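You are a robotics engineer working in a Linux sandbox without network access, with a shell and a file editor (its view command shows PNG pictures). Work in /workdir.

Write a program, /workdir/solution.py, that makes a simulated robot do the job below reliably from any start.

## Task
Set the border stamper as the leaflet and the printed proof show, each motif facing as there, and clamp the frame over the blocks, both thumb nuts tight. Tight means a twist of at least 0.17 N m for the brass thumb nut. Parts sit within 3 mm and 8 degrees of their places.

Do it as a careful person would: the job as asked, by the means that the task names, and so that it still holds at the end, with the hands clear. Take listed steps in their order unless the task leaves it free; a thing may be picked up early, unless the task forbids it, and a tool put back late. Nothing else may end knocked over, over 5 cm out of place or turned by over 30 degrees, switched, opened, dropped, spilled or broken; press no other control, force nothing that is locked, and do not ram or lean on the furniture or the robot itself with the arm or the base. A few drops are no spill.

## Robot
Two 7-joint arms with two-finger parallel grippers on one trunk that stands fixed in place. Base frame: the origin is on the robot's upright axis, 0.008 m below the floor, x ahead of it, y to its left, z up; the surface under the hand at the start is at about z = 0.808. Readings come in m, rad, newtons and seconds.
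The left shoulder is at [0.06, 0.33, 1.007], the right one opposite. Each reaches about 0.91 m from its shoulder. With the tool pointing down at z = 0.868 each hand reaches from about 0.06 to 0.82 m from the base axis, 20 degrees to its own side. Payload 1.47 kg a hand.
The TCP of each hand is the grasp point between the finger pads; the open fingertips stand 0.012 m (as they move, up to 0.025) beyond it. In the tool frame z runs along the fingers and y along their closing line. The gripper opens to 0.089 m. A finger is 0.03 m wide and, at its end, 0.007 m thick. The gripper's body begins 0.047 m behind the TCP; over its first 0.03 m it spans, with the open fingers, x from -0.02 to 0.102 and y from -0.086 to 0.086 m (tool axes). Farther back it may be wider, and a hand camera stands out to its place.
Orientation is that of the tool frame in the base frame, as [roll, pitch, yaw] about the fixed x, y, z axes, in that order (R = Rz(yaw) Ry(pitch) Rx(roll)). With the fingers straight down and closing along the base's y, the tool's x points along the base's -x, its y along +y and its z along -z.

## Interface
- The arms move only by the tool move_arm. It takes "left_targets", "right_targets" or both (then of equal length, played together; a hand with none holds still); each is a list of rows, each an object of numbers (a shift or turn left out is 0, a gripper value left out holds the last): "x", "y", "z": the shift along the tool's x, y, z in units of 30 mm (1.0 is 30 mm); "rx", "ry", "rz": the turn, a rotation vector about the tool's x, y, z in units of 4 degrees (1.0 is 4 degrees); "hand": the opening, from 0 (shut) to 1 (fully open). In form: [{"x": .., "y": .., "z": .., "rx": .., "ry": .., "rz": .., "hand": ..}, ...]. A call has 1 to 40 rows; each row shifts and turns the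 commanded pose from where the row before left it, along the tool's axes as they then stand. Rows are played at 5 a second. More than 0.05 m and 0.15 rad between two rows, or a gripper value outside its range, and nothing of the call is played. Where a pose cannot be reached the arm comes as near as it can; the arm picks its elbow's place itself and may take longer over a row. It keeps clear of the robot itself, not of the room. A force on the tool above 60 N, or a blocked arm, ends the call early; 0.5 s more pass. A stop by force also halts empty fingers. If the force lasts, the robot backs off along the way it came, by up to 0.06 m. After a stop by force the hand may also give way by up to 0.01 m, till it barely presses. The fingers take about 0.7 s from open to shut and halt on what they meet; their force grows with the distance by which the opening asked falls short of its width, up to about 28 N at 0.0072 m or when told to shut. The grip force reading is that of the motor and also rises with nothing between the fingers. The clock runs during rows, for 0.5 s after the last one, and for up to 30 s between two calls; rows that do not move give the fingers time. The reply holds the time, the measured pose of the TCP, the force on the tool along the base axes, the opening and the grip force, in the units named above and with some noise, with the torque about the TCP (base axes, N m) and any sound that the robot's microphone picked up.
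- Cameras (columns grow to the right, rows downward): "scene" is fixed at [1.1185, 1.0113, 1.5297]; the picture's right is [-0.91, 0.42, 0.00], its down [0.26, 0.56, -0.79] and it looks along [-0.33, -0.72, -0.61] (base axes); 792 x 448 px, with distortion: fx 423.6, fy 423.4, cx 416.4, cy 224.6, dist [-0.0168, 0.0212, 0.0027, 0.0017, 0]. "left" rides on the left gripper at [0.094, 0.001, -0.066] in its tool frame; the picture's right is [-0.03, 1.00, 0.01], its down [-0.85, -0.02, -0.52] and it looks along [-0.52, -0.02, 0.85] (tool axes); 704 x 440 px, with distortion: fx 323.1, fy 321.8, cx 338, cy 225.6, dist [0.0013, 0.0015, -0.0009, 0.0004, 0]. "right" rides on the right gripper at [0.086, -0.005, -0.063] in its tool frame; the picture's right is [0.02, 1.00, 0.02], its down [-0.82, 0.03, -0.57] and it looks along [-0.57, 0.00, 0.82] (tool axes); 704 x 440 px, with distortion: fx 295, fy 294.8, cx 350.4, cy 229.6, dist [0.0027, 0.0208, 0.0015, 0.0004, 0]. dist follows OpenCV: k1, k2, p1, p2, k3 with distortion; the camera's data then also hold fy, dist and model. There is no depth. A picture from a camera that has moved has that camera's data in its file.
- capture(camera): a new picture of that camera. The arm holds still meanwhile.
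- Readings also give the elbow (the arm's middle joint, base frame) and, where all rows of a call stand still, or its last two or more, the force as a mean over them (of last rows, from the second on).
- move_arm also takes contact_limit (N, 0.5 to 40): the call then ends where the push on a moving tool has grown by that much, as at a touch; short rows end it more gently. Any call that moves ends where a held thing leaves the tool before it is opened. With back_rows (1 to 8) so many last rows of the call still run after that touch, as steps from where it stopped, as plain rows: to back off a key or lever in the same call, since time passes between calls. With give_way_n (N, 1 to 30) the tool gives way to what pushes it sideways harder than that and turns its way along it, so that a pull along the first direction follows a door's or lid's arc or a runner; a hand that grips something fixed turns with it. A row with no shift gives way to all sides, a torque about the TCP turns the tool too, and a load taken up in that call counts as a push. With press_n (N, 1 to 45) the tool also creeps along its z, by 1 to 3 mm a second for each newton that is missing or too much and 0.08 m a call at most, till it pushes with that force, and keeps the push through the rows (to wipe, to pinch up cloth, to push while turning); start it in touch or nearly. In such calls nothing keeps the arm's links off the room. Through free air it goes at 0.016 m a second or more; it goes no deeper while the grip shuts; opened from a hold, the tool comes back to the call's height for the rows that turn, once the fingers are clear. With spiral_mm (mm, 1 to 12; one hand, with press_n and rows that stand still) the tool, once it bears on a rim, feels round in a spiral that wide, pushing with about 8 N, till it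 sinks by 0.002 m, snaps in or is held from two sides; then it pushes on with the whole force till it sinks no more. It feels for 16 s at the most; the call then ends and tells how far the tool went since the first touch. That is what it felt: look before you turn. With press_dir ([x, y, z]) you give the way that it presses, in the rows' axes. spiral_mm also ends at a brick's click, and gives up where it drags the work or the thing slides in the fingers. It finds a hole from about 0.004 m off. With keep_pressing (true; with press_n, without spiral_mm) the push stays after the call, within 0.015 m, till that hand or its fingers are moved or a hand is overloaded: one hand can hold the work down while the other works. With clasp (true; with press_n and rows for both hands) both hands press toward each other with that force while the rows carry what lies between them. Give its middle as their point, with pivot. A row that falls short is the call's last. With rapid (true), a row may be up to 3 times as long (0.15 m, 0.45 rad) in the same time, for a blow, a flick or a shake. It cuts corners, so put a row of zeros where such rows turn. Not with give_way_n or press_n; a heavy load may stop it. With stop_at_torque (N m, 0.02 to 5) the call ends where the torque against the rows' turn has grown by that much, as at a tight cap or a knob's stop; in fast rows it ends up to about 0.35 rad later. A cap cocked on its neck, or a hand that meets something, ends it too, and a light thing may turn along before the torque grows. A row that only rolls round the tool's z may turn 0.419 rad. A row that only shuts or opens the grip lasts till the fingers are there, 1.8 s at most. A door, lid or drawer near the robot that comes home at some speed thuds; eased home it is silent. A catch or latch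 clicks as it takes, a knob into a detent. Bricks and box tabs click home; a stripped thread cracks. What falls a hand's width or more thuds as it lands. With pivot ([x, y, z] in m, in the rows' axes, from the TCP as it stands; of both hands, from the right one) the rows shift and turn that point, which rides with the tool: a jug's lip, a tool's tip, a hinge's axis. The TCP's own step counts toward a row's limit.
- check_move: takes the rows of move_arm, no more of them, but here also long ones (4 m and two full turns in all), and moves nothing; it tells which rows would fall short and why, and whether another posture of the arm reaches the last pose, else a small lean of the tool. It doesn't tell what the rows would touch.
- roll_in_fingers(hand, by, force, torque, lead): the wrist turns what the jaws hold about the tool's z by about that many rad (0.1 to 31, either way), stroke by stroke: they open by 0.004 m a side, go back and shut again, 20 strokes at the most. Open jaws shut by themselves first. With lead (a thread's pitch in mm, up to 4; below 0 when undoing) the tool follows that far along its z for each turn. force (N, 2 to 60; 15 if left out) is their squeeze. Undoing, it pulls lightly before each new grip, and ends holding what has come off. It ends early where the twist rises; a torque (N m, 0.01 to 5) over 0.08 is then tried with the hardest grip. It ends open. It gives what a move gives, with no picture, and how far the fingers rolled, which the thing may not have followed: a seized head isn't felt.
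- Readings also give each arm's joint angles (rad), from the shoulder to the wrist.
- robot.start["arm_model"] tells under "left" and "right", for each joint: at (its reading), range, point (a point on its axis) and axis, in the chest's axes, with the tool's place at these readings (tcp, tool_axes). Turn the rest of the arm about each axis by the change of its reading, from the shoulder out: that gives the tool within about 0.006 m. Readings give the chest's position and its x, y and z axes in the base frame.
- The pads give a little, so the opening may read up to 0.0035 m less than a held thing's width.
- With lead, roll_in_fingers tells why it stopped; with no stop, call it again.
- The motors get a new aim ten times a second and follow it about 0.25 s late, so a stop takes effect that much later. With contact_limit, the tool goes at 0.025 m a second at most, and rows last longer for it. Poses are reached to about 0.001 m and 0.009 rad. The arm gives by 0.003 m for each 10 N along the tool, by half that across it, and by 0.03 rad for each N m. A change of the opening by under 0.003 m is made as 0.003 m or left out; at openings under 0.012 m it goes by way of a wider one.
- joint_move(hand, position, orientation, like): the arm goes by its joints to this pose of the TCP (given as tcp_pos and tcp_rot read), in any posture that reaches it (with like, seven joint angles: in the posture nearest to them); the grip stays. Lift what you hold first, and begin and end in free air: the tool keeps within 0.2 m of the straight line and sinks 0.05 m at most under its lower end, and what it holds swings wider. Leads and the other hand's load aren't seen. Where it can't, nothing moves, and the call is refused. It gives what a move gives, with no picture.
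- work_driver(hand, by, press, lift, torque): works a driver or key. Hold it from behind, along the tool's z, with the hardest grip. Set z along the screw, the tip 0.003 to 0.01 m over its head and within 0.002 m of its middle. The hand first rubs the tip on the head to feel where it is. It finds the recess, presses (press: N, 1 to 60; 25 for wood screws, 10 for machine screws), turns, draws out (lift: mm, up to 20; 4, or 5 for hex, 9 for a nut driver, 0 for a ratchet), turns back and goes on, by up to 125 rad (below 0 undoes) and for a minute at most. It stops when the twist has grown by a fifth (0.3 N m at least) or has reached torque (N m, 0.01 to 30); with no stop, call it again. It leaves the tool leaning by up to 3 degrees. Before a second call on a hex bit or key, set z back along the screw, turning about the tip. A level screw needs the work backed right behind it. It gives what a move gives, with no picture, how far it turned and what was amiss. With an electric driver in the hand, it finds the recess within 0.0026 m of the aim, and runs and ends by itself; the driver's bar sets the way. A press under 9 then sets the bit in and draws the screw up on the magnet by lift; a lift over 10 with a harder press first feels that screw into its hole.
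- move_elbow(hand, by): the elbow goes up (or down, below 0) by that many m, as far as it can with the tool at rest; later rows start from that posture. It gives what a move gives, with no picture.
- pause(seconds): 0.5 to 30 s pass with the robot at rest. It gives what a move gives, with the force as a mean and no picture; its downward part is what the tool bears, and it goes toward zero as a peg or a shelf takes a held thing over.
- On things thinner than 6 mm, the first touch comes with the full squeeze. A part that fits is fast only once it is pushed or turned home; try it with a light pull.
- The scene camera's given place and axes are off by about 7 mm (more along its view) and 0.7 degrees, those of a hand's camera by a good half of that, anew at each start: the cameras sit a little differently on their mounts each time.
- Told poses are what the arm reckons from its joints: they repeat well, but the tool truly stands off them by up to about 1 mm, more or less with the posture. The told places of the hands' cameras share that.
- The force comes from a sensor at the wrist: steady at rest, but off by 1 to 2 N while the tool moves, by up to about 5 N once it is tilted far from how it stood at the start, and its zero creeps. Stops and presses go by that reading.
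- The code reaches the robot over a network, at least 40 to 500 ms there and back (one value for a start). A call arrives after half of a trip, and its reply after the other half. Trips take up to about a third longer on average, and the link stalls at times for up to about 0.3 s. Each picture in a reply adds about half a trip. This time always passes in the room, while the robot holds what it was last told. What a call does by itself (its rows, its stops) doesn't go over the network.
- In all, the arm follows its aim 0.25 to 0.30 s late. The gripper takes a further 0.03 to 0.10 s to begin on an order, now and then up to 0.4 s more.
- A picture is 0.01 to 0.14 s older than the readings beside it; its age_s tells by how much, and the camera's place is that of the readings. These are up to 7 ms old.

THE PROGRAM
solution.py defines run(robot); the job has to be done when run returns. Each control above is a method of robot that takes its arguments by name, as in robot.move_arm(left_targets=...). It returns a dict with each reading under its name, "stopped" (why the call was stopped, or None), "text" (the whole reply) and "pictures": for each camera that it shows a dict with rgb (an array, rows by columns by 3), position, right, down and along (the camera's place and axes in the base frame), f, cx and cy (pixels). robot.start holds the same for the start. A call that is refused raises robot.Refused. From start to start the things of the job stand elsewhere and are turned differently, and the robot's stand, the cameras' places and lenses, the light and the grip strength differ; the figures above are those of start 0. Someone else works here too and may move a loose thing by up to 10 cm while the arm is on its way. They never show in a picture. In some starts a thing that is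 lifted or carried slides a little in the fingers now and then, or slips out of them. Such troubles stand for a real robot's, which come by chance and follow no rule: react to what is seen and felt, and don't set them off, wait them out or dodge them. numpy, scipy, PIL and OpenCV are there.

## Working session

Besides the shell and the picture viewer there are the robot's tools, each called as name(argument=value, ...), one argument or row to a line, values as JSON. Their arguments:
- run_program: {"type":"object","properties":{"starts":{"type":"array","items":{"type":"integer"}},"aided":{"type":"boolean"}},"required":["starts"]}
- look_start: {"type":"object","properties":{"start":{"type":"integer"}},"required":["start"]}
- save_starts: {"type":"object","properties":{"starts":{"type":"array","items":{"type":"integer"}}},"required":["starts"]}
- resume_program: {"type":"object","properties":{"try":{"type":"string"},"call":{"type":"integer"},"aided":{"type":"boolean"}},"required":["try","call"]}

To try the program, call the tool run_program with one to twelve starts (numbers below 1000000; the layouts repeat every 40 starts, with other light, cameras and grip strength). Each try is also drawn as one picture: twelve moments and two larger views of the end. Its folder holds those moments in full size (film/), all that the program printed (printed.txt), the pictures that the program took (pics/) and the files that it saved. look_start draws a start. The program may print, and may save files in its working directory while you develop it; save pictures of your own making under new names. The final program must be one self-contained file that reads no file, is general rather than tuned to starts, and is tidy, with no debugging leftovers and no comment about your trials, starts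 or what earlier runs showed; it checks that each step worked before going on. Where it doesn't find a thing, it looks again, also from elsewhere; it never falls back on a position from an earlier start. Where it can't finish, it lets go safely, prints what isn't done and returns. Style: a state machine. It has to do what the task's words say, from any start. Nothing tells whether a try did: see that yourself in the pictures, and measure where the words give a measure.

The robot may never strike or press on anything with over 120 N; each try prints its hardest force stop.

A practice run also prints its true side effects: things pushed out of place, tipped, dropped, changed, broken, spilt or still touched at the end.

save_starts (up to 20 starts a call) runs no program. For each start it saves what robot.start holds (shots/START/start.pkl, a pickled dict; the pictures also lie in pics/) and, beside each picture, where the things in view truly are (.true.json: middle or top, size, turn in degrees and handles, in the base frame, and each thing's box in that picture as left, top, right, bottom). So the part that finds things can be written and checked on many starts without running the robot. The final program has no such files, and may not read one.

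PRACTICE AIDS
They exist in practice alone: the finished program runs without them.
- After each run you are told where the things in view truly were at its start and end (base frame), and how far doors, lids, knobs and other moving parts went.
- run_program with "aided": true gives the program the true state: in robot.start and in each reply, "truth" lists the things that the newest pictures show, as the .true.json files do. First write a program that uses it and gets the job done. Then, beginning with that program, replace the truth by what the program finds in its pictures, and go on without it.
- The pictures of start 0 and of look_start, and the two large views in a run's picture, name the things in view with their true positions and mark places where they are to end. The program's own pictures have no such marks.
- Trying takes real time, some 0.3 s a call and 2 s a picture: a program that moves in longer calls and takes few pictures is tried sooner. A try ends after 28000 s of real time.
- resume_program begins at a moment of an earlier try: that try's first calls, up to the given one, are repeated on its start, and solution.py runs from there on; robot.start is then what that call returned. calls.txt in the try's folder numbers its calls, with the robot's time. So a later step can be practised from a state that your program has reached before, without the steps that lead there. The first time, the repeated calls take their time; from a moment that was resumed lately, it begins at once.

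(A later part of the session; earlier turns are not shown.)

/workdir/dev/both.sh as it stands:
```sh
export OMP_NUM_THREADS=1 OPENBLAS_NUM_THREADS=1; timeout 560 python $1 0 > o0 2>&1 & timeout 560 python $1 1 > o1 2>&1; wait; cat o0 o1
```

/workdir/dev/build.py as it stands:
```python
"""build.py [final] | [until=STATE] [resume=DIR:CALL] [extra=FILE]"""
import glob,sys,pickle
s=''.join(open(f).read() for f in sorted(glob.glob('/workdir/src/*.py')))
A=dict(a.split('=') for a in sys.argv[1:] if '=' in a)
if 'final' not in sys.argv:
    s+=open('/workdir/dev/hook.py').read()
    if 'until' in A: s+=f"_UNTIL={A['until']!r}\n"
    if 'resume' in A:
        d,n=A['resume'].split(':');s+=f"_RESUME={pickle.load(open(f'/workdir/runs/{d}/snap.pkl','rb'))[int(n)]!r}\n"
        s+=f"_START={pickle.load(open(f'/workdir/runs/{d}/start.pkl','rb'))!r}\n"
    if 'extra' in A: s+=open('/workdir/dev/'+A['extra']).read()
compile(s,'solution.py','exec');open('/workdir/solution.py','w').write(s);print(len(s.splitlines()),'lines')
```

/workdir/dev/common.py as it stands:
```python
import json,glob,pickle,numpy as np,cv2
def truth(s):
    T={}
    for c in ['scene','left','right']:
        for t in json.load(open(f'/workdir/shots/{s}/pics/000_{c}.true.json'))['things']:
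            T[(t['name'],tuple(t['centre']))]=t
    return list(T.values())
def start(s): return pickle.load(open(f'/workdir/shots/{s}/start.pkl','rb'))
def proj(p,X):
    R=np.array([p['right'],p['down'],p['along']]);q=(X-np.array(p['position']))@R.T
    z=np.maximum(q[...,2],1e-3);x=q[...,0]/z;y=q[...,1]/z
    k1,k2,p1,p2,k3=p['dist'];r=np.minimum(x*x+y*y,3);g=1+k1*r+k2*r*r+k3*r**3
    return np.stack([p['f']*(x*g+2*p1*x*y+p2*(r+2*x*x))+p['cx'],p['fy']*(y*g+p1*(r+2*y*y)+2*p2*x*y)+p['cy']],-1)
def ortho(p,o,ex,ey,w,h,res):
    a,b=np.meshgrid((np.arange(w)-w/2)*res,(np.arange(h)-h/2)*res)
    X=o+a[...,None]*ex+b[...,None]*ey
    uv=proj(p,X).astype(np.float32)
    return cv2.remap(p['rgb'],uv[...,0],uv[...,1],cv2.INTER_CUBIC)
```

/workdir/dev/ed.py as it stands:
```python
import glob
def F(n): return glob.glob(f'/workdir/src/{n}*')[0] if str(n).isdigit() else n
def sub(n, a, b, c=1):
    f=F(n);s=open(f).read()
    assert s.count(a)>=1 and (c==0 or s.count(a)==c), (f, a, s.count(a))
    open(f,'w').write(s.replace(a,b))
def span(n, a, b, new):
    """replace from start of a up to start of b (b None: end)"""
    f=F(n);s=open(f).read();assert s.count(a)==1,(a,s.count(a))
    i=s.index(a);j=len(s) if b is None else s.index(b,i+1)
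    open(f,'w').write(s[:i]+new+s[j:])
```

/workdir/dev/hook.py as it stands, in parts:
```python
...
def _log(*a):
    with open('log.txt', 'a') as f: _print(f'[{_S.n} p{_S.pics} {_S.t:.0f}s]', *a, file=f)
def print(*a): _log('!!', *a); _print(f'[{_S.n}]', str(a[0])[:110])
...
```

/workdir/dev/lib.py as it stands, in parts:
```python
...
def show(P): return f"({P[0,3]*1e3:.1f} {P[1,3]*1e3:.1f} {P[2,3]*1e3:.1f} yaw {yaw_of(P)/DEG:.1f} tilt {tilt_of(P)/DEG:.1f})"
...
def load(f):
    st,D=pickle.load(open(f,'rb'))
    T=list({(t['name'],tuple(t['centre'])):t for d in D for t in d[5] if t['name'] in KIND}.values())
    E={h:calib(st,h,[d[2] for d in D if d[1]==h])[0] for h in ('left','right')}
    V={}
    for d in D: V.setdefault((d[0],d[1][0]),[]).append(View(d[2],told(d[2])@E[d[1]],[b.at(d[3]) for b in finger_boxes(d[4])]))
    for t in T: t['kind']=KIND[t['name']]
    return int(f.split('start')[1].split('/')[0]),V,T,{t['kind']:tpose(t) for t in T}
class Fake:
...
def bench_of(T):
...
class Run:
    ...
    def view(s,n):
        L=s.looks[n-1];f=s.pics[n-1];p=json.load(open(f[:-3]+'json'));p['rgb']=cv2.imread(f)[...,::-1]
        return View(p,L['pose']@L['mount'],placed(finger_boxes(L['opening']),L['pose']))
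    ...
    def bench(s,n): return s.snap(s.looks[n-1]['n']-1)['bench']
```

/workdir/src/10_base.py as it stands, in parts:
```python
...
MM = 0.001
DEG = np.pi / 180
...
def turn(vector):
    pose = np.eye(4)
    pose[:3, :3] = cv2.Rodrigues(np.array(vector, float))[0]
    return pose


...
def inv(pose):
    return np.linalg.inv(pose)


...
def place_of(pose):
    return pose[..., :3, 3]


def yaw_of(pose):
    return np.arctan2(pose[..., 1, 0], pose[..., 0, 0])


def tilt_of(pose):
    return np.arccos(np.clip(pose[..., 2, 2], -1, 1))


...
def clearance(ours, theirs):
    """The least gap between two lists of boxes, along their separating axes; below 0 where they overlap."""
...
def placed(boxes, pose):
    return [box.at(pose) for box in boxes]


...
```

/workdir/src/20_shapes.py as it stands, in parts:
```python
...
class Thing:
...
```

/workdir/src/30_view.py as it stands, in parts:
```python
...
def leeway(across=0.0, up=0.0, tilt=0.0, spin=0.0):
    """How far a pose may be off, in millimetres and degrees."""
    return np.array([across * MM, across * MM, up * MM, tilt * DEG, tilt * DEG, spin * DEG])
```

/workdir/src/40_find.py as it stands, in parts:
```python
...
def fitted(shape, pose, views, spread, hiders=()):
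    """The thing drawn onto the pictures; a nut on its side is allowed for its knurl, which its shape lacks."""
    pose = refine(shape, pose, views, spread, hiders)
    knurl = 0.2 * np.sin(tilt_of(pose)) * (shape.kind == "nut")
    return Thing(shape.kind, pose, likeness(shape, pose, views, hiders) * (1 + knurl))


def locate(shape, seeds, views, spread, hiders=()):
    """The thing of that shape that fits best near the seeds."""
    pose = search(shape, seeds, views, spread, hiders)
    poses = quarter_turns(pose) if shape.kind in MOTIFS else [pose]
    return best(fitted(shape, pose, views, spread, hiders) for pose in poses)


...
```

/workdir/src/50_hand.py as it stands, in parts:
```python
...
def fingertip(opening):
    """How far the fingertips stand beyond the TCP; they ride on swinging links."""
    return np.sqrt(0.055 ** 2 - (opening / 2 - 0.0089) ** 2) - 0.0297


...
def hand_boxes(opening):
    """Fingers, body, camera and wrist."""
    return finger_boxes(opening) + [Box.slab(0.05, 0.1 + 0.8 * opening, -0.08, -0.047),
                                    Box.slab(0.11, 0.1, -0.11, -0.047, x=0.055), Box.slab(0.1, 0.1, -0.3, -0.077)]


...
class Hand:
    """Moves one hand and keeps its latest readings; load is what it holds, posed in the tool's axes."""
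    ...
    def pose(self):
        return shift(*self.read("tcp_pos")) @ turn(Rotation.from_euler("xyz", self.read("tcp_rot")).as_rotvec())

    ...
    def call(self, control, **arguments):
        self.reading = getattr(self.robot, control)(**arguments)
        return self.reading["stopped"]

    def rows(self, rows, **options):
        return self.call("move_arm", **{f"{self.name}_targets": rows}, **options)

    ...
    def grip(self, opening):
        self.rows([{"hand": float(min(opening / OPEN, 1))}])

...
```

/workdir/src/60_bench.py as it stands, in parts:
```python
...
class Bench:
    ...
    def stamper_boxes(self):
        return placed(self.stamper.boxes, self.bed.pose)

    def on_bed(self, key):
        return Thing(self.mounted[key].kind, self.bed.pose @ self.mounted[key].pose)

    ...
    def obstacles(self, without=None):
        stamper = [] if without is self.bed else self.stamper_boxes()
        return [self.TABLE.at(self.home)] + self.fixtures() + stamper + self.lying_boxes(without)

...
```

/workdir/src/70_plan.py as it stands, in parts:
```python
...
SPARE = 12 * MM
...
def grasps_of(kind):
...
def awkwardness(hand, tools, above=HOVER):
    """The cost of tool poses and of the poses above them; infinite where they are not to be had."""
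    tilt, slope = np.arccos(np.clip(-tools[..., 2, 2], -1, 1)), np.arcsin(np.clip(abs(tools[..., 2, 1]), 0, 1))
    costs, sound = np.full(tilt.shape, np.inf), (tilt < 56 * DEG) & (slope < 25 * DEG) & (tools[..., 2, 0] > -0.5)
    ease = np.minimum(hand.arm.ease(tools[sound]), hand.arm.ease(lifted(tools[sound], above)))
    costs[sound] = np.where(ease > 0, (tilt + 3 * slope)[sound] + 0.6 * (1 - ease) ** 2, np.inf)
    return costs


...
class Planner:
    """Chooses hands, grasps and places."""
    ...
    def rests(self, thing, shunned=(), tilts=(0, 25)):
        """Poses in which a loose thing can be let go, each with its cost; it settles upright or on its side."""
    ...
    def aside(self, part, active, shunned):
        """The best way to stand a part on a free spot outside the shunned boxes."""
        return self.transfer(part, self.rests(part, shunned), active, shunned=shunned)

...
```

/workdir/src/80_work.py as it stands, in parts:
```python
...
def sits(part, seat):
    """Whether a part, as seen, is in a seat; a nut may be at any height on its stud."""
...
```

```bash
cd /workdir/dev && cat > t.py <<'E'
from lib import *
for s in (0,13,8,19):
    _,L=pickle.load(open(f'/tmp/fail{s}.pkl','rb'));b=bench_of(truth(s));b.loose=[Thing(*x) for x in L]
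    r=Fake(start(s));H=[Hand(r,'left'),Hand(r,'right')];pl=Planner(b,H)
    for p in b.loose:
      if tilt_of(p.pose)>3:
        o=[]
        for g in grasps_of(p.kind):
            a=[float(awkwardness(h,(p.pose@g.pose)[None])[0]) for h in H]
            if np.isfinite(a).any(): o.append((round(tilt_of(g.pose)/DEG),round(clearance(placed(hand_boxes(g.width+SPARE),p.pose@g.pose),b.obstacles(p))*1e3,1)))
        print(s,p.kind,sorted(set((a,float(c)) for a,c in o)),pl.aside(p,H[0],()) is not None)
print([fingertip(x*MM) for x in (20,25,32,37)])
E
python t.py
```

```text
0 nut [(0, 0.7), (15, 0.6), (30, 0.4)] False
13 nut [(0, -0.0), (15, -7.4), (15, -6.5), (15, -4.1), (15, -3.9), (15, -3.6), (15, -1.1), (15, -1.0), (15, -0.7), (30, -8.5), (30, -7.6), (30, -7.1), (30, -2.4), (30, -2.3), (30, -2.1), (30, -0.7), (30, 0.4)] False
8 leaf [(0, 9.8), (0, 13.3), (15, 11.9), (15, 13.6), (30, 9.5), (30, 11.8), (30, 12.2), (30, 13.4), (45, 11.7), (45, 13.2)] True
8 flower [(0, -0.0), (0, 8.7), (0, 13.8), (15, -26.5), (15, 9.8), (15, 13.6), (30, -55.1), (30, -52.4), (30, 8.7), (30, 9.9), (30, 11.2), (30, 13.4), (45, 10.2), (45, 11.3), (45, 12.5), (45, 13.2)] True
19 leaf [(0, -0.0), (0, 8.3), (0, 13.8), (15, -14.9), (15, 7.6), (15, 8.3), (15, 13.6), (30, -14.9), (30, -13.4), (30, -11.0), (30, -9.6), (30, -5.7), (30, 13.4), (45, -24.4), (45, -23.2), (45, -19.5), (45, 13.2)] True
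[np.float64(0.02528899889977994), np.float64(0.025182055355097623), np.float64(0.024839801979838542), np.float64(0.024455701454232866)]
```

```bash
cd /workdir/dev && cat > t.py <<'E'
from lib import *
s=0
_,L=pickle.load(open(f'/tmp/fail{s}.pkl','rb'));b=bench_of(truth(s));b.loose=[Thing(*x) for x in L]
r=Fake(start(s));H=[Hand(r,'left'),Hand(r,'right')];pl=Planner(b,H);p=b.loose[0]
st=pl.rests(p,(),(105,));P=np.array([x for x,_ in st]);print(len(st),show(p.pose))
for g in grasps_of('nut'):
    if abs(g.pose[1,1]+1)<.01:
        a=np.array([awkwardness(h,P@g.pose) for h in H]).min(0);k=a.argmin()
        print(round(180-tilt_of(g.pose)/DEG),np.isfinite(a).sum(),round(clearance(placed(hand_boxes(g.width+SPARE),P[k]@g.pose),b.obstacles(p))*1e3,1),end=' | ')
print([(round(yaw_of(g.pose)/DEG)) for g in grasps_of('nut') if abs(tilt_of(g.pose)-30*DEG)<.01 and any(np.isfinite(awkwardness(h,(p.pose@g.pose)[None])[0]) for h in H)])
E
python t.py
```

```text
336 (365.0 -36.0 822.0 yaw 131.6 tilt 180.0)
0 0 -31.6 | 90 84 5.8 | 90 84 10.1 | 75 83 2.4 | 75 83 6.8 | 60 79 0.3 | 60 78 4.7 | 45 0 -15.5 | 45 0 -19.8 | 30 0 -16.2 | 30 0 -18.0 | 15 0 -18.9 | 0 0 -29.8 | 15 0 -0.0 | 30 0 -39.9 | 30 0 -37.7 | 45 0 -23.4 | 45 0 -20.2 | 60 0 -2.1 | 60 0 -0.0 | 75 0 2.3 | 75 0 6.6 | 90 84 5.7 | 90 84 10.0 | 90 84 9.9 | 105 84 14.1 | 150 79 5.2 | 165 0 3.7 | 180 0 -3.2 | 165 0 -0.2 | 150 0 -53.4 | 105 84 14.3 | 90 84 10.1 | [0, -30, -60, -90, -120, -120, -150, -150, -180, -180, 150, 150, 120, 120, 90, 90, 60, 60, 30]
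```

```bash
cd /workdir/dev && python - <<'E'
from ed import *
sub(70,'(tools[..., 2, 0] > -0.5)','(tools[..., 2, 0] > -0.55)')
E
timeout 570 bash both.sh t_lie.py | grep FAIL; cd ..; python dev/build.py
```

```text
2 f0>0l l0>0r d0>0r l0>0r l101>25r | . . . . . . . f101>100r f100>25l . . n180>105r n105>25r . FAIL there is no way to take the nut 12s
24 d0>0l h0>0l l0>0l n0>0l l101>25l d101>25r f0>0l l101>100l FAIL there is no way to take the nut 21s
7 l0>0l d0>0l l0>0l l0>0l d0>0l h101>25l FAIL there is no way to take the flower 12s
13 l0>0l d0>0l l0>0r | . . . . . . . . . n42>0r . FAIL there is no way to take the nut 7s
17 f0>0l l0>0l l0>0l d0>0l f0>0l d0>0l FAIL there is no way to take the nut 12s
19 l0>0l l0>0r f0>0l n90>25r | . . . . h180>100l h100>25r . . l101>100r l100>25r . f101>25r . FAIL there is no way to take the leaf 23s
2144 lines
```

run_program(
  starts=[1,4,11,25],
  aided=true,
)

```text
start 1: the program ran to its end; ended at 457 s after 188 calls; force stops 0; side effects: none; picture: runs/027_start1/film.png
truly, at the start (base frame, m): stamper bed middle [0.746, 0.228, 0.811], turned -131.0 degrees; green leaf block middle [0.515, -0.031, 0.813], turned -74.0 degrees; blue flower block middle [0.621, -0.007, 0.805], turned -115.0 degrees; green leaf block middle [0.442, -0.066, 0.813], turned 91.0 degrees; yellow diamond block middle [0.466, -0.204, 0.805], turned -124.0 degrees; red heart block middle [0.538, -0.121, 0.805], turned 164.0 degrees; yellow diamond block middle [0.572, -0.077, 0.805], turned -27.0 degrees; green leaf block middle [0.303, -0.121, 0.805], turned 88.0 degrees; blue flower block middle [0.549, 0.097, 0.81], turned 55.0 degrees; green leaf block middle [0.556, 0.031, 0.813], turned -104.0 degrees; clamp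 frame middle [0.653, 0.284, 0.814], turned -130.0 degrees; brass thumb nut middle [0.325, -0.016, 0.806], turned -126.0 degrees; brass thumb nut middle [0.372, -0.063, 0.809], turned 57.0 degrees; block board middle [0.472, -0.007, 0.797], turned -128.0 degrees; filling cup middle [0.526, -0.365, 0.841], turned -1.0 degrees; wooden clapper middle [0.606, -0.287, 0.816], turned -32.0 degrees
truly, at the end (base frame, m): stamper bed middle [0.746, 0.228, 0.811], turned -131.0 degrees; green leaf block middle [0.515, -0.031, 0.813], turned -74.0 degrees; blue flower block middle [0.621, -0.007, 0.805], turned -115.0 degrees; green leaf block middle [0.442, -0.066, 0.813], turned 91.0 degrees; yellow diamond block middle [0.466, -0.204, 0.805], turned -124.0 degrees; red heart block middle [0.538, -0.121, 0.805], turned 164.0 degrees; yellow diamond block middle [0.572, -0.077, 0.805], turned -27.0 degrees; green leaf block middle [0.303, -0.121, 0.805], turned 88.0 degrees; blue flower block middle [0.549, 0.097, 0.81], turned 55.0 degrees; green leaf block middle [0.556, 0.031, 0.813], turned -104.0 degrees; clamp frame middle [0.653, 0.284, 0.814], turned -130.0 degrees; brass thumb nut middle [0.325, -0.016, 0.806], turned -126.0 degrees; brass thumb nut middle [0.372, -0.063, 0.809], turned 57.0 degrees
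truly, parts that move: trigger turns from 0 (shut) to 17 (open) degrees: -0 at the start, -0 to -0 on the way, -0 at the end; filler flap turns from 0 (shut) to 125 (open) degrees: 0 at the start, 0 to 0 on the way, 0 at the end; spray button slides from 0 (shut) to 5 (open) mm: -0 at the start, -0 to -0 on the way, -0 at the end; heat dial turns from 0 (shut) to 270 (open) degrees: 0 at the start, 0 to 0 on the way, 0 at the end
[36] SURVEY: the left hand did not arrive: out of reach
[72] SURVEY: the left hand did not arrive: out of reach
[110] SURVEY: the left hand did not arrive: out of reach
[146] SURVEY: the left hand did not arrive: out of reach
[184] SURVEY: the left hand did not arrive: out of reach
[188] Not done: the proof is not read; 9 blocks are not set; the frame is not on; 2 of the nuts are not tight.

start 4: the program ran to its end; ended at 264 s after 118 calls; force stops 0; side effects: none; picture: runs/027_start4/film.png
truly, at the start (base frame, m): stamper bed middle [0.414, 0.577, 0.814], turned -91.0 degrees; green leaf block middle [0.265, 0.34, 0.808], turned 138.0 degrees; blue flower block middle [0.377, 0.228, 0.816], turned 28.0 degrees; green leaf block middle [0.446, 0.227, 0.816], turned -79.0 degrees; yellow diamond block middle [0.403, 0.344, 0.808], turned 168.0 degrees; red heart block middle [0.473, 0.016, 0.808], turned -112.0 degrees; yellow diamond block middle [0.431, 0.169, 0.816], turned 154.0 degrees; green leaf block middle [0.474, 0.138, 0.816], turned -125.0 degrees; blue flower block middle [0.383, 0.159, 0.816], turned -71.0 degrees; green leaf block middle [0.489, 0.297, 0.808], turned -64.0 degrees; clamp frame middle [0.301, 0.559, 0.813], turned -116.0 degrees; brass thumb nut middle [0.336, 0.169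, 0.811], turned 116.0 degrees; brass thumb nut middle [0.315, 0.097, 0.811], turned 76.0 degrees; filling cup middle [0.552, -0.016, 0.844], turned 121.0 degrees; trigger middle [0.701, 0.022, 0.946], turned to -0.0 degrees (shut 0.0, open 17.0); proof board middle [0.303, 0.559, 0.804], turned -88.0 degrees
truly, at the end (base frame, m): stamper bed middle [0.414, 0.577, 0.814], turned -91.0 degrees; green leaf block middle [0.265, 0.34, 0.808], turned 138.0 degrees; blue flower block middle [0.377, 0.228, 0.816], turned 28.0 degrees; green leaf block middle [0.446, 0.227, 0.816], turned -79.0 degrees; yellow diamond block middle [0.403, 0.344, 0.808], turned 168.0 degrees; red heart block middle [0.473, 0.016, 0.808], turned -112.0 degrees; yellow diamond block middle [0.431, 0.169, 0.816], turned 154.0 degrees; green leaf block middle [0.474, 0.138, 0.816], turned -125.0 degrees; blue flower block middle [0.383, 0.159, 0.816], turned -71.0 degrees; green leaf block middle [0.489, 0.297, 0.808], turned -64.0 degrees; clamp frame middle [0.328, 0.561, 0.816], turned -88.0 degrees; brass thumb nut middle [0.336, 0.169, 0.811], turned 116.0 degrees; brass thumb nut middle [0.315, 0.097, 0.811], turned 76.0 degrees; proof board middle [0.303, 0.559, 0.804], turned -88.0 degrees; block board middle [0.384, 0.204, 0.8], turned -83.0 degrees; spray button middle [0.646, 0.637, 0.939], slid to -0.0 (shut 0.0, open 0.005)
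truly, parts that move: trigger turns from 0 (shut) to 17 (open) degrees: -0 at the start, -0 to -0 on the way, -0 at the end; spray button slides from 0 (shut) to 5 (open) mm: -0 at the start, -0 to -0 on the way, -0 at the end; filler flap turns from 0 (shut) to 125 (open) degrees: 0 at the start, 0 to 0 on the way, 0 at the end; steam dial turns from 0 (shut) to 120 (open) degrees: 0 at the start, 0 to 0 on the way, 0 at the end
[68] COUNT_PARTS: the right hand did not arrive: out of reach
[81] RECOVER: the right hand did not arrive: out of reach
[92] RECOVER: the right hand did not arrive: out of reach
[103] RECOVER: the right hand did not arrive: out of reach
[114] RECOVER: the right hand did not arrive: out of reach
[118] WITHDRAW: the right hand did not arrive: out of reach
[118] Not done: 9 blocks are not set; the frame is not on; 2 of the nuts are not tight.

start 11: the program ran to its end; ended at 1813 s after 623 calls; force stops 0; side effects: none; picture: runs/027_start11/film.png
truly, at the start (base frame, m): stamper bed middle [0.781, 0.237, 0.827], turned -131.0 degrees; green leaf block middle [0.388, -0.099, 0.822], turned -38.0 degrees; blue flower block middle [0.333, -0.01, 0.822], turned 178.0 degrees; green leaf block middle [0.502, -0.096, 0.83], turned -93.0 degrees; yellow diamond block middle [0.393, 0.099, 0.822], turned 98.0 degrees; red heart block middle [0.49, 0.213, 0.822], turned -155.0 degrees; yellow diamond block middle [0.542, 0.038, 0.83], turned -46.0 degrees; green leaf block middle [0.425, 0.142, 0.822], turned 141.0 degrees; blue flower block middle [0.609, 0.047, 0.83], turned -167.0 degrees; green leaf block middle [0.619, -0.024, 0.822], turned 135.0 degrees; clamp frame middle [0.704, 0.328, 0.826], turned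 -95.0 degrees; brass thumb nut middle [0.312, -0.072, 0.817], turned 15.0 degrees; brass thumb nut middle [0.514, 0.139, 0.826], turned -90.0 degrees; filling cup middle [0.478, -0.24, 0.857], turned 52.0 degrees; block board middle [0.514, 0.038, 0.814], turned -129.0 degrees; trigger middle [0.634, -0.314, 0.96], turned to -0.0 degrees (shut 0.0, open 17.0)
truly, at the end (base frame, m): stamper bed middle [0.566, 0.009, 0.834], turned -154.0 degrees; green leaf block middle [0.62, 0.035, 0.838], turned -154.0 degrees; blue flower block middle [0.647, 0.048, 0.838], turned -64.0 degrees; green leaf block middle [0.512, -0.018, 0.838], turned 26.0 degrees; yellow diamond block middle [0.539, -0.004, 0.838], turned 26.0 degrees; red heart block middle [0.566, 0.008, 0.838], turned -154.0 degrees; yellow diamond block middle [0.593, 0.022, 0.838], turned -154.0 degrees; green leaf block middle [0.674, 0.061, 0.838], turned 26.0 degrees; blue flower block middle [0.485, -0.031, 0.838], turned -64.0 degrees; green leaf block middle [0.459, -0.044, 0.838], turned -154.0 degrees; clamp frame middle [0.566, 0.008, 0.836], turned 26.0 degrees; brass thumb nut middle [0.424, -0.061, 0.848], turned -38.0 degrees; brass thumb nut middle [0.708, 0.079, 0.848], turned -83.0 degrees; creased tea-dyed calico middle [0.54, -0.65, 0.861], its own corners [[0.533, -0.468, 0.861], [0.374, -0.679, 0.861], [0.539, -0.815, 0.861], [0.699, -0.607, 0.861]], 100% lying open
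truly, parts that move: trigger turns from 0 (shut) to 17 (open) degrees: -0 at the start, -0 to -0 on the way, -0 at the end; filler flap turns from 0 (shut) to 125 (open) degrees: 0 at the start, 0 to 0 on the way, 0 at the end; spray button slides from 0 (shut) to 5 (open) mm: -0 at the start, -0 to -0 on the way, -0 at the end; steam dial turns from 0 (shut) to 120 (open) degrees: 0 at the start, 0 to 0 on the way, 0 at the end
[288] SET_BLOCK: the leaf did not go into its place
[434] CHECK_BLOCKS: not in place: leaf
[619] RETURN_BED: no hand can slide the bed
[623] Not done: the stamper is not back in its place.

start 25: the program ran to its end; ended at 563 s after 220 calls; force stops 0; side effects: none; picture: runs/027_start25/film.png
truly, at the start (base frame, m): stamper bed middle [0.425, 0.547, 0.817], turned -88.0 degrees; green leaf block middle [0.335, 0.051, 0.811], turned 65.0 degrees; blue flower block middle [0.265, 0.18, 0.811], turned 178.0 degrees; green leaf block middle [0.26, 0.135, 0.811], turned -133.0 degrees; yellow diamond block middle [0.389, 0.229, 0.819], turned 179.0 degrees; red heart block middle [0.433, 0.291, 0.819], turned -135.0 degrees; yellow diamond block middle [0.491, 0.219, 0.815], turned 93.0 degrees; green leaf block middle [0.256, 0.257, 0.811], turned 72.0 degrees; blue flower block middle [0.453, 0.175, 0.819], turned -94.0 degrees; green leaf block middle [0.453, 0.126, 0.819], turned -133.0 degrees; clamp frame middle [0.341, 0.55, 0.819], turned -89.0 degrees; brass thumb nut middle [0.434, 0.065, 0.807], turned 14.0 degrees; brass thumb nut middle [0.478, 0.333, 0.811], turned 172.0 degrees; proof board middle [0.316, 0.549, 0.807], turned -89.0 degrees; spray button middle [0.657, 0.608, 0.942], slid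 to -0.0 (shut 0.0, open 0.005); filler flap middle [0.655, 0.596, 0.913], turned to 0.0 degrees (shut 0.0, open 125.0)
truly, at the end (base frame, m): stamper bed middle [0.425, 0.547, 0.817], turned -88.0 degrees; green leaf block middle [0.335, 0.051, 0.811], turned 65.0 degrees; blue flower block middle [0.265, 0.18, 0.811], turned 178.0 degrees; green leaf block middle [0.26, 0.135, 0.811], turned -133.0 degrees; yellow diamond block middle [0.389, 0.229, 0.819], turned 179.0 degrees; red heart block middle [0.433, 0.291, 0.819], turned -135.0 degrees; yellow diamond block middle [0.491, 0.219, 0.815], turned 93.0 degrees; green leaf block middle [0.256, 0.257, 0.811], turned 72.0 degrees; blue flower block middle [0.453, 0.175, 0.819], turned -94.0 degrees; green leaf block middle [0.453, 0.126, 0.819], turned -133.0 degrees; clamp frame middle [0.341, 0.55, 0.819], turned -89.0 degrees; brass thumb nut middle [0.434, 0.065, 0.807], turned 14.0 degrees; brass thumb nut middle [0.478, 0.333, 0.811], turned 172.0 degrees; proof board middle [0.316, 0.549, 0.807], turned -89.0 degrees; block board middle [0.383, 0.214, 0.804], turned -89.0 degrees; filler flap middle [0.655, 0.596, 0.913], turned to 0.0 degrees (shut 0.0, open 125.0)
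truly, parts that move: spray button slides from 0 (shut) to 5 (open) mm: -0 at the start, -0 to -0 on the way, -0 at the end; filler flap turns from 0 (shut) to 125 (open) degrees: 0 at the start, 0 to 0 on the way, 0 at the end; steam dial turns from 0 (shut) to 120 (open) degrees: 0 at the start, 0 to 0 on the way, 0 at the end; trigger turns from 0 (shut) to 17 (open) degrees: -0 at the start, -0 to -0 on the way, -0 at the end
[41] SURVEY: the right hand did not arrive: out of reach
[81] SURVEY: the right hand did not arrive: out of reach
[121] SURVEY: the right hand did not arrive: out of reach
[170] COUNT_PARTS: the right hand did not arrive: out of reach
[183] RECOVER: the right hand did not arrive: out of reach
[194] RECOVER: the right hand did not arrive: out of reach
[205] RECOVER: the right hand did not arrive: out of reach
[216] RECOVER: the right hand did not arrive: out of reach
[220] WITHDRAW: the right hand did not arrive: out of reach
[220] Not done: 9 blocks are not set; the frame is not on; 2 of the nuts are not tight.
```

```bash
cd /workdir; for s in 1 4 25; do grep SHORT runs/027_start$s/log.txt | head -4 | cut -c1-700; done; dev/lg 027_start11 262 292 140; grep -n "place\|sits F" runs/027_start11/log.txt | cut -c1-200; dev/lg 027_start11 600 623 150
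```

```text
[36 p11 97s]   SHORT left (298.5 -117.4 880.4 y-19.1 t139.1) goal (291.9 -123.7 879.1 y-17.0 t135.4) n 1 joints [0.909, 0.326, 0.485, 2.019, -0.965, 1.175, 1.731] elbow [ 124.9  205.9 1269.9] ['left hand out of reach, approached as far as the arm can: row 13 (row 13: the arm would meet the other arm; short by 0.008 m and 0.087 rad)', "left joints allow a turn about the tool's z of: [4.887, -1.396]"]
[72 p22 184s]   SHORT left (298.3 -118.2 879.4 y-19.4 t138.9) goal (291.5 -123.5 878.5 y-17.0 t135.4) n 1 joints [1.581, 0.3, -0.253, 2.04, -0.773, 1.026, 1.614] elbow [  72.   194.1 1271.8] ['left hand out of reach, approached as far as the arm can: row 13 (row 13: the arm would meet the other arm; short by 0.008 m and 0.087 rad)', "left joints allow a turn about the tool's z of: [4.712, -1.745]"]
[110 p33 271s]   SHORT left (298.7 -118.7 880.5 y-19.1 t139.3) goal (291.8 -123.8 878.7 y-17.0 t135.4) n 1 joints [1.075, 0.305, 0.298, 2.023, -0.911, 1.126, 1.698] elbow [ 111.   202.9 1271. ] ['left hand out of reach, approached as far as the arm can: row 13 (row 13: the arm would meet the other arm; short by 0.009 m and 0.087 rad)', "left joints allow a turn about the tool's z of: [4.887, -1.396]"]
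[146 p44 356s]   SHORT left (298.6 -118.2 879.8 y-18.9 t139.5) goal (291.7 -123.7 878.3 y-17.0 t135.4) n 1 joints [2.192, 0.456, -0.934, 2.059, -0.449, 0.89, 1.4] elbow [   3.1  178.1 1256.1] ['left hand out of reach, approached as far as the arm can: row 13 (row 13: the arm would meet the other arm; short by 0.008 m and 0.087 rad)', "left joints allow a turn about the tool's z of: [4.712, -1.571]"]
[68 p16 192s]   SHORT right (211.9 202.2 1022.0 y-7.3 t156.1) goal (206.1 310.4 1000.2 y-1.3 t152.6) n 1 joints [-0.487, -0.719, 1.571, 1.798, 0.428, 1.098, 1.131] elbow [ -85.9 -193.  1227.1] ['right hand out of reach, approached as far as the arm can: row 20 (row 20: the arm would meet the other arm; short by 0.032 m and 0.035 rad)', "right joints allow a turn about the tool's z of: [0.0, -0.524]"]
[81 p18 216s]   SHORT right (292.8 486.1 982.3 y81.2 t122.3) goal (286.1 489.6 957.8 y84.7 t121.5) n 3 joints [1.161, 1.07, 0.564, 0.826, -1.506, 0.841, 0.939] elbow [ 145.1  -64.1 1109. ] ['right hand out of reach, approached as far as the arm can: row 1 (row 1: the arm would meet the other arm; short by 0.003 m and 0.0 rad)', "right joints allow a turn about the tool's z of: [2.094, -3.84]"]
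[92 p20 230s]   SHORT right (293.5 486.4 982.7 y81.0 t122.3) goal (286.1 489.6 957.8 y84.7 t121.5) n 3 joints [1.155, 1.08, 0.595, 0.815, -1.536, 0.862, 0.939] elbow [ 146.1  -62.8 1107. ] ['right hand out of reach, approached as far as the arm can: row 1 (row 1: the arm would meet the other arm; short by 0.004 m and 0.0 rad)', "right joints allow a turn about the tool's z of: [2.094, -3.84]"]
[103 p22 244s]   SHORT right (292.5 486.5 983.9 y81.2 t122.2) goal (286.1 489.6 957.8 y84.7 t121.5) n 3 joints [1.169, 1.077, 0.567, 0.808, -1.511, 0.859, 0.934] elbow [ 143.   -61.7 1106.9] ['right hand out of reach, approached as far as the arm can: row 1 (row 1: the arm would meet the other arm; short by 0.005 m and 0.0 rad)', "right joints allow a turn about the tool's z of: [2.094, -3.84]"]
[41 p11 118s]   SHORT right (278.6 112.8 914.4 y-15.1 t135.3) goal (249.6 115.0 900.4 y-7.7 t124.0) n 1 joints [0.836, 0.421, 0.684, 1.848, -0.93, 1.511, 2.203] elbow [ 141.1 -191.  1258.1] ['right hand out of reach, approached as far as the arm can: row 1 (row 1: the arm would meet the other arm; short by 0.005 m and 0.035 rad)', "right joints allow a turn about the tool's z of: [0.873, -5.411]"]
[81 p22 222s]   SHORT right (271.1 113.4 909.8 y-12.8 t132.3) goal (249.8 114.6 900.0 y-7.7 t124.0) n 1 joints [0.855, 0.445, 0.707, 1.861, -0.983, 1.55, 2.238] elbow [ 141.  -184.9 1253.9] ['right hand out of reach, approached as far as the arm can: row 1 (row 1: the arm would meet the other arm; short by 0.005 m and 0.035 rad)', "right joints allow a turn about the tool's z of: [0.873, -4.538]"]
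[121 p33 331s]   SHORT right (278.8 112.9 912.7 y-15.1 t135.4) goal (249.7 114.6 900.3 y-7.7 t124.0) n 1 joints [0.789, 0.44, 0.742, 1.848, -0.955, 1.527, 2.217] elbow [ 147.  -192.  1255.9] ['right hand out of reach, approached as far as the arm can: row 1 (row 1: the arm would meet the other arm; short by 0.004 m and 0.035 rad)', "right joints allow a turn about the tool's z of: [0.698, -5.411]"]
[170 p48 481s]   SHORT right (226.3 185.7 978.4 y-2.0 t157.7) goal (223.0 291.8 949.2 y5.3 t154.2) n 1 joints [-0.665, -0.464, 1.888, 1.838, 0.073, 1.049, 1.283] elbow [ -24. -201. 1262.] ['right hand out of reach, approached as far as the arm can: row 20 (row 20: the arm would meet the other arm; short by 0.033 m and 0.035 rad)', "right joints allow a turn about the tool's z of: [0.0, -0.349]"]
[265 p44] confirm right leaf (545.7 -31.1 0.0 y-89.0 t0.0) 0.66 err[-1.8 4.2 0.2] y1.0 t0
[268 p44] feel False [-0.6 -0.1 -0.1] 0.04 [-0.3 0. -0.1]
[269 p44] held leaf 20.2 (-0.6 -0.0 33.6 y-0.0 t179.9)
[273 p45] load (2.2 1.3 28.2 y-0.0 t179.6) err[5.7 2.7 5.7] y0.5 t1
[273 p45] bed True (295.3 -29.3 6.0 y-11.0 t0.0) 0.45 err[5.9 4. 0.2] y1.0 t0
[274 p45] feel True [0.5 0.6 6.7] 0.46 [-0.2 0. 0.1]
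[275 p45] feel True [ 1. 0.6 19.6] 0.00 [-0.4 0. 0.1]
[275 p45] FIT False right leaf tool off [ 1. 0.1 -16.6] lean 1 head 180
[279 p46] load (2.2 1.4 28.2 y-0.0 t179.6) err[6.7 2.8 6.3] y0.0 t1
[279 p46] bed True (295.1 -29.4 6.0 y-10.8 t0.0) 0.49 err[6. 4.2 0.2] y1.1 t0
[280 p46] feel False [-0.3 -0.4 0.1] 0.02 [0.2 0.5 0.5]
[281 p46] feel True [-0.2 0.1 12.6] 0.13 [ 0. 0.3 -0.2]
[281 p46] FIT False right leaf tool off [-0.2 -0.2 -9.6] lean 1 head 180
[285 p47] load (2.2 1.3 28.2 y-0.0 t179.6) err[5.9 3.1 5.5] y0.0 t1
[285 p47] bed True (295.0 -29.3 6.0 y-10.9 t0.0) 0.49 err[6.1 4.2 0.2] y1.1 t0
[286 p47] feel True [0.2 0.4 6.8] -0.42 [0.1 0. 0.5]
[287 p47] feel True [-0.2 -0.1 19.6] -0.02 [-0.1 0.3 0.8]
[287 p47] FIT False right leaf tool off [ -0.3 -0.1 -16.6] lean 0 head 180
[288 p47] !! SET_BLOCK: the leaf did not go into its place
[288 p47] RECOVER cpu 138
14:[61 p16 169s]   place (302.3 -35.3 0.0 y-12.0 t0.0) board (325.7 -71.7 0.0 y1.6 t0.0) cup [558.5  83.    0. ]
130:[288 p47 726s] !! SET_BLOCK: the leaf did not go into its place
196:[434 p74 1050s]   sits False leaf (3.0 -1.2 -0.5 y0.6 t7.3) 0.66 err[1.4 0.4 0.1] y0.6 t0
199:[434 p74 1050s] !! CHECK_BLOCKS: not in place: leaf
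285:[623 p113 1813s] !! Not done: the stamper is not back in its place.
[610 p110] bed True (313.4 -13.3 6.0 y-22.8 t0.0) 0.75 err[-0.9 -1.2 0.2] y0.2 t0
[619 p113] bed True (312.4 -13.8 6.0 y-22.7 t0.0) 0.73 err[-0.6 -0.1 0.2] y0.3 t0
[619 p113] sits True nut (-0.0 0.3 0.1 y1.0 t1.6) 0.87 err[-0.3 -0.2 -0.5] y5.3 t0
[619 p113] RETURN_BED cpu 399
[619 p113] !! RETURN_BED: no hand can slide the bed
[619 p113] WITHDRAW cpu 399
[623 p113] !! Not done: the stamper is not back in its place.
[623 p113] end cpu 399
```

```bash
cd /workdir/dev && cat > t.py <<'E'
from lib import *
def chain(m,q):
    P=np.array(m['point']+[m['tcp']],float);A=np.array(m['axis'],float)
    for i in range(7):
        R=turn(A[i]*(q[i]-m['at'][i]))[:3,:3];P[i+1:]=(P[i+1:]-P[i])@R.T+P[i];A[i+1:]=A[i+1:]@R.T
    return P+(0,0,1.007)
for d,n,h in (('027_start1',36,0),('027_start1',146,0),('027_start4',68,1),('027_start4',81,1),('027_start25',41,1),('027_start25',170,1)):
    M=pickle.load(open(f'/workdir/runs/{d}/start.pkl','rb'))['arm_model'];J=np.loadtxt(f'/workdir/runs/{d}/joints.txt');j=J[J[:,0]==n][0]
    C=[chain({k:np.array(v).tolist() for k,v in M[x].items()},j[1+10*i:8+10*i]) for i,x in enumerate(('left','right'))]
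    print(d,n,'mover',C[h][[3,5,6,7]].round(2).tolist(),'other',C[1-h][[0,1,3,5,7]].round(2).tolist())
R=Run('027_start11');print([(i+1,round(L['opening']*1e3),(L['mount'][:3,3]*1e3).round(1).tolist()) for i,L in enumerate(R.looks) if L['hand']=='right'][:12])
for d,ps in (('027_start11',(72,73,74)),):
    R=Run(d);b=R.bench(ps[0]);V=[R.view(p) for p in ps];b.bed=locate(b.stamper,b.bed.pose,V,leeway(2,0,0,.5))
    for key in list(b.mounted):
        seat,part=b.on_bed(key).pose,b.mounted.pop(key);hid=b.stamper_boxes()
        seen=locate(part.shape,seat,V,leeway(1.5,2,3,3),hid);st=fitted(part.shape,seat,V,leeway(1,1,0,2),hid);b.mounted[key]=part
        print(key,sits(seen,seat),round(seen.fit,2),round(st.fit,2),show(inv(seat)@st.pose))
E
timeout 200 python t.py; cd ..; grep -h "sits False" runs/0{19,20,21,22,23,24,25}*/log.txt | cut -c1-120; grep -l "sits False" runs/*/log.txt; grep "bed \|roll\|press" runs/027_start11/log.txt | tail -16 | cut -c1-110; grep parts runs/027_start4/log.txt | head -1;  grep parts runs/027_start25/log.txt | head -1
```

```text
027_start1 36 mover [[0.13, 0.21, 1.27], [0.16, -0.1, 1.1], [0.21, -0.15, 0.99], [0.3, -0.12, 0.88]] other [[0.06, -0.33, 1.01], [0.06, -0.33, 1.01], [-0.06, -0.27, 1.27], [0.19, -0.47, 1.42], [0.25, -0.52, 1.17]]
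027_start1 146 mover [[0.0, 0.18, 1.26], [0.14, -0.09, 1.08], [0.21, -0.15, 0.99], [0.3, -0.12, 0.88]] other [[0.06, -0.33, 1.01], [0.06, -0.33, 1.01], [-0.06, -0.27, 1.27], [0.19, -0.47, 1.42], [0.25, -0.52, 1.17]]
027_start4 68 mover [[-0.09, -0.19, 1.23], [0.08, 0.12, 1.23], [0.15, 0.19, 1.16], [0.21, 0.2, 1.02]] other [[0.06, 0.33, 1.01], [0.06, 0.33, 1.01], [-0.05, 0.25, 1.27], [0.19, 0.47, 1.42], [0.25, 0.52, 1.17]]
027_start4 81 mover [[0.15, -0.06, 1.11], [0.18, 0.29, 1.1], [0.2, 0.4, 1.06], [0.29, 0.49, 0.98]] other [[0.06, 0.33, 1.01], [0.06, 0.33, 1.01], [-0.05, 0.25, 1.27], [0.19, 0.47, 1.42], [0.25, 0.52, 1.17]]
027_start25 41 mover [[0.14, -0.19, 1.26], [0.14, 0.14, 1.13], [0.19, 0.17, 1.02], [0.28, 0.11, 0.91]] other [[0.06, 0.33, 1.01], [0.06, 0.33, 1.01], [-0.08, 0.31, 1.27], [0.18, 0.48, 1.42], [0.25, 0.52, 1.17]]
027_start25 170 mover [[-0.02, -0.2, 1.26], [0.11, 0.12, 1.2], [0.17, 0.19, 1.12], [0.23, 0.19, 0.98]] other [[0.06, 0.33, 1.01], [0.06, 0.33, 1.01], [-0.04, 0.25, 1.27], [0.19, 0.47, 1.42], [0.25, 0.52, 1.17]]
[(44, 32, [89.7, 3.2, -62.6]), (45, 20, [89.7, 3.2, -62.6]), (46, 20, [89.7, 3.2, -62.6]), (47, 20, [89.7, 3.2, -62.6]), (48, 89, [81.7, 2.1, -56.1]), (49, 89, [81.8, 2.1, -56.2]), (50, 89, [81.8, 2.2, -56.3]), (51, 89, [81.8, 2.2, -56.3]), (52, 89, [81.8, 2.2, -56.3]), (53, 89, [81.8, 2.2, -56.3]), (54, 32, [81.8, 2.2, -56.3]), (55, 20, [81.8, 2.2, -56.3])]
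0 True 0.73 0.73 (0.3 0.2 -0.3 yaw 0.7 tilt 0.0)
1 True 0.71 0.71 (-0.2 -0.1 -0.3 yaw -0.2 tilt 0.0)
2 True 0.75 0.74 (-0.2 0.3 -0.5 yaw 0.6 tilt 0.0)
3 True 0.82 0.82 (0.0 -0.5 -0.3 yaw -0.2 tilt 0.0)
4 True 0.77 0.77 (-0.6 0.5 -0.6 yaw 0.1 tilt 0.0)
5 True 0.81 0.81 (-0.4 0.1 -0.3 yaw -0.2 tilt 0.0)
6 True 0.67 0.68 (0.4 0.1 -0.4 yaw -0.1 tilt 0.0)
7 True 0.7 0.71 (-0.2 0.1 -0.4 yaw 0.6 tilt 0.0)
8 True 0.7 0.7 (0.4 -0.0 -0.4 yaw -1.1 tilt 0.0)
[414 p70 812s]   sits False leaf (-6.5 0.2 3.8 y0.1 t16.5) 0.75 err[ 0.5 -0.1  0.5] y-0.2 t17
[401 p71 725s]   sits False leaf (1.0 -0.5 -2.8 y-0.0 t0.2) 0.76 err[ 0.2  0.4 -1.1] y0.0 t0
runs/018_start0/log.txt
runs/019_start0/log.txt
runs/019_start1/log.txt
runs/026_start3/log.txt
runs/027_start11/log.txt
[522 p94 1294s]   bed True (305.1 -30.9 6.0 y-11.6 t0.0) 0.66 err[-0.7 -0.4  0.2] y0.4 t0
[535 p97 1320s]   bed True (305.3 -30.6 6.0 y-11.7 t0.0) 0.77 err[-0.6 -0.8  0.2] y0.3 t0
[545 p99 1343s]   bed True (303.9 -30.4 6.0 y-11.6 t0.0) 0.65 err[0.4 0.1 0.2] y0.3 t0
[554 p99 1365s]   press  [0.8782, 1.1728]
[555 p99 1425s]   roll None 14.992 z 0.8762 
[556 p99 1488s]   roll None 14.992 z 0.8751 
[557 p99 1514s]   roll the twist at the wrist rose to the torque asked for 4.555 z 0.8752 6]|chest position: [
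[568 p102 1528s]   bed True (305.4 -34.9 6.0 y-14.1 t0.0) 0.76 err[-0.9 -1.   0.2] y-0.2 t0
[577 p105 1548s]   bed True (305.3 -35.3 6.0 y-14.1 t0.0) 0.76 err[-1.1 -0.7  0.2] y-0.1 t0
[587 p107 1574s]   bed True (305.5 -35.7 6.0 y-14.2 t0.0) 0.67 err[-1.7 -0.5  0.2] y-0.2 t0
[596 p107 1601s]   press  [0.877, 1.1728]
[597 p107 1662s]   roll None 14.992 z 0.8747 
[598 p107 1715s]   roll None 14.992 z 0.8733 
[599 p107 1750s]   roll the twist at the wrist rose to the torque asked for 4.468 z 0.8727 6]|chest position: 
[610 p110 1765s]   bed True (313.4 -13.3 6.0 y-22.8 t0.0) 0.75 err[-0.9 -1.2  0.2] y0.2 t0
[619 p113 1793s]   bed True (312.4 -13.8 6.0 y-22.7 t0.0) 0.73 err[-0.6 -0.1  0.2] y0.3 t0
[41 p12 114s]   parts nut(409.0 -69.6 8.0 y-24.1 t0.0)0.92 nut(482.1 -89.8 8.0 y142.6 t0.0)0.93 leaf(350.7 39.2 8.0 y12.6 t0.0)0.74 diamond(408.0 25.2 8.0 y-114.9 t0.0)0.78 flower(418.9 -22.6 8.0 y109.2 t0.0)0.71 diamond(233.8 -6.4 0.0 y-101.4 t0.0)0.77 flower(350.9 -29.9 8.0 y28.9 t0.0)0.72 leaf(240.6 -144.5 0.0 y-132.1 t0.0)0.73
[159 p45 429s]   parts nut(483.9 -6.1 -0.0 y86.4 t0.0)0.87 leaf(494.3 -105.2 0.0 y153.0 t0.0)0.73 diamond(332.7 50.5 5.3 y-179.8 t28.2)0.69 diamond(318.4 -45.8 8.0 y-92.9 t0.0)0.77 flower(374.5 16.9 8.0 y174.2 t0.0)0.70 leaf(423.2 14.5 8.0 y-44.7 t0.0)0.69 leaf(407.6 -177.6 0.0 y-44.1 t0.0)0.71 heart(258.6 1.0 8.0 y-46.9 t0.0)0.69 leaf(286.3 -177.6 0.0 y160.3 t0.0)0.72 flower(363.5 -171.7 0.0 y-93.0 t0.0)0.64
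```

```bash
cd /workdir && grep TIGHTEN runs/027_start11/log.txt; cat > dev/x2.py <<'E'
def _experiment(j):
    h = j.worker.hand
    def state(tag):
        h.call('pause', seconds=0.5); r = h.reading
        _S.capture(camera='scene')
        T = {t['name']: t for t in _S.truth}
        n = min((t for t in _S.truth if 'nut' in t['name']), key=lambda t: np.linalg.norm(t['centre'] - place_of(h.pose)), default={})
        _log(tag, f'yaw {yaw_of(h.pose)/DEG:.1f}', r[h.name + '_wrist_torque'], r[h.name + '_contact_force'], f'{h.opening*1e3:.1f}', 'bed', T.get('stamper bed', {}).get('centre'), T.get('stamper bed', {}).get('yaw'), 'nut', n.get('yaw'), n.get('centre'))
    state('begin')
    h.call('roll_in_fingers', hand=h.name, by=8, force=15, lead=1, torque=0.07); _log(h.reading['text'][:500])
    state('rolled')
    h.grip(0); state('gripped')
    for k in range(14):
        s = h.rows([{'rz': 0.5}] * 2); state(f'step {s}')
E
python dev/build.py resume=027_start11:591 extra=x2.py
```

```text
[549 p99 1355s] TIGHTEN_NUT cpu 347
[591 p107 1587s] TIGHTEN_NUT cpu 371
2160 lines
```

resume_program(
  try="027_start11",
  call=598,
  aided=true,
)

```text
start 11: the program ran to its end; ended at 1793 s after 51 calls; force stops 0; side effects: bs nut0 is still touched; picture: runs/028_start11/film.png
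truly, at the start (base frame, m): stamper bed middle [0.781, 0.237, 0.827], turned -131.0 degrees; green leaf block middle [0.388, -0.099, 0.822], turned -38.0 degrees; blue flower block middle [0.333, -0.01, 0.822], turned 178.0 degrees; green leaf block middle [0.502, -0.096, 0.83], turned -93.0 degrees; yellow diamond block middle [0.393, 0.099, 0.822], turned 98.0 degrees; red heart block middle [0.49, 0.213, 0.822], turned -155.0 degrees; yellow diamond block middle [0.542, 0.038, 0.83], turned -46.0 degrees; green leaf block middle [0.425, 0.142, 0.822], turned 141.0 degrees; blue flower block middle [0.609, 0.047, 0.83], turned -167.0 degrees; green leaf block middle [0.619, -0.024, 0.822], turned 135.0 degrees; clamp frame middle [0.704, 0.328, 0.826], turned -95.0 degrees; brass thumb nut middle [0.312, -0.072, 0.817], turned 15.0 degrees; brass thumb nut middle [0.514, 0.139, 0.826], turned -90.0 degrees; filling cup middle [0.478, -0.24, 0.857], turned 52.0 degrees; block board middle [0.514, 0.038, 0.814], turned -129.0 degrees; trigger middle [0.634, -0.314, 0.96], turned to -0.0 degrees (shut 0.0, open 17.0)
truly, at the end (base frame, m): stamper bed middle [0.581, -0.039, 0.834], turned -173.0 degrees; green leaf block middle [0.64, -0.032, 0.838], turned -173.0 degrees; blue flower block middle [0.67, -0.028, 0.838], turned -83.0 degrees; green leaf block middle [0.521, -0.047, 0.838], turned 7.0 degrees; yellow diamond block middle [0.551, -0.043, 0.838], turned 7.0 degrees; red heart block middle [0.581, -0.04, 0.838], turned -173.0 degrees; yellow diamond block middle [0.611, -0.035, 0.838], turned -173.0 degrees; green leaf block middle [0.7, -0.024, 0.838], turned 7.0 degrees; blue flower block middle [0.492, -0.051, 0.838], turned -83.0 degrees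; green leaf block middle [0.462, -0.054, 0.838], turned -173.0 degrees; clamp frame middle [0.581, -0.04, 0.836], turned 7.0 degrees; brass thumb nut middle [0.424, -0.059, 0.848], turned -67.0 degrees; brass thumb nut middle [0.738, -0.02, 0.847], turned -102.0 degrees; block board middle [0.522, 0.041, 0.814], turned -132.0 degrees; filling cup middle [0.478, -0.24, 0.857], turned 52.0 degrees; wooden clapper middle [0.632, -0.2, 0.83], turned 141.0 degrees
truly, parts that move: trigger turns from 0 (shut) to 17 (open) degrees: -0 at the start, -0 to -0 on the way, -0 at the end; filler flap turns from 0 (shut) to 125 (open) degrees: 0 at the start, 0 to 0 on the way, 0 at the end; spray button slides from 0 (shut) to 5 (open) mm: -0 at the start, -0 to -0 on the way, -0 at the end
```

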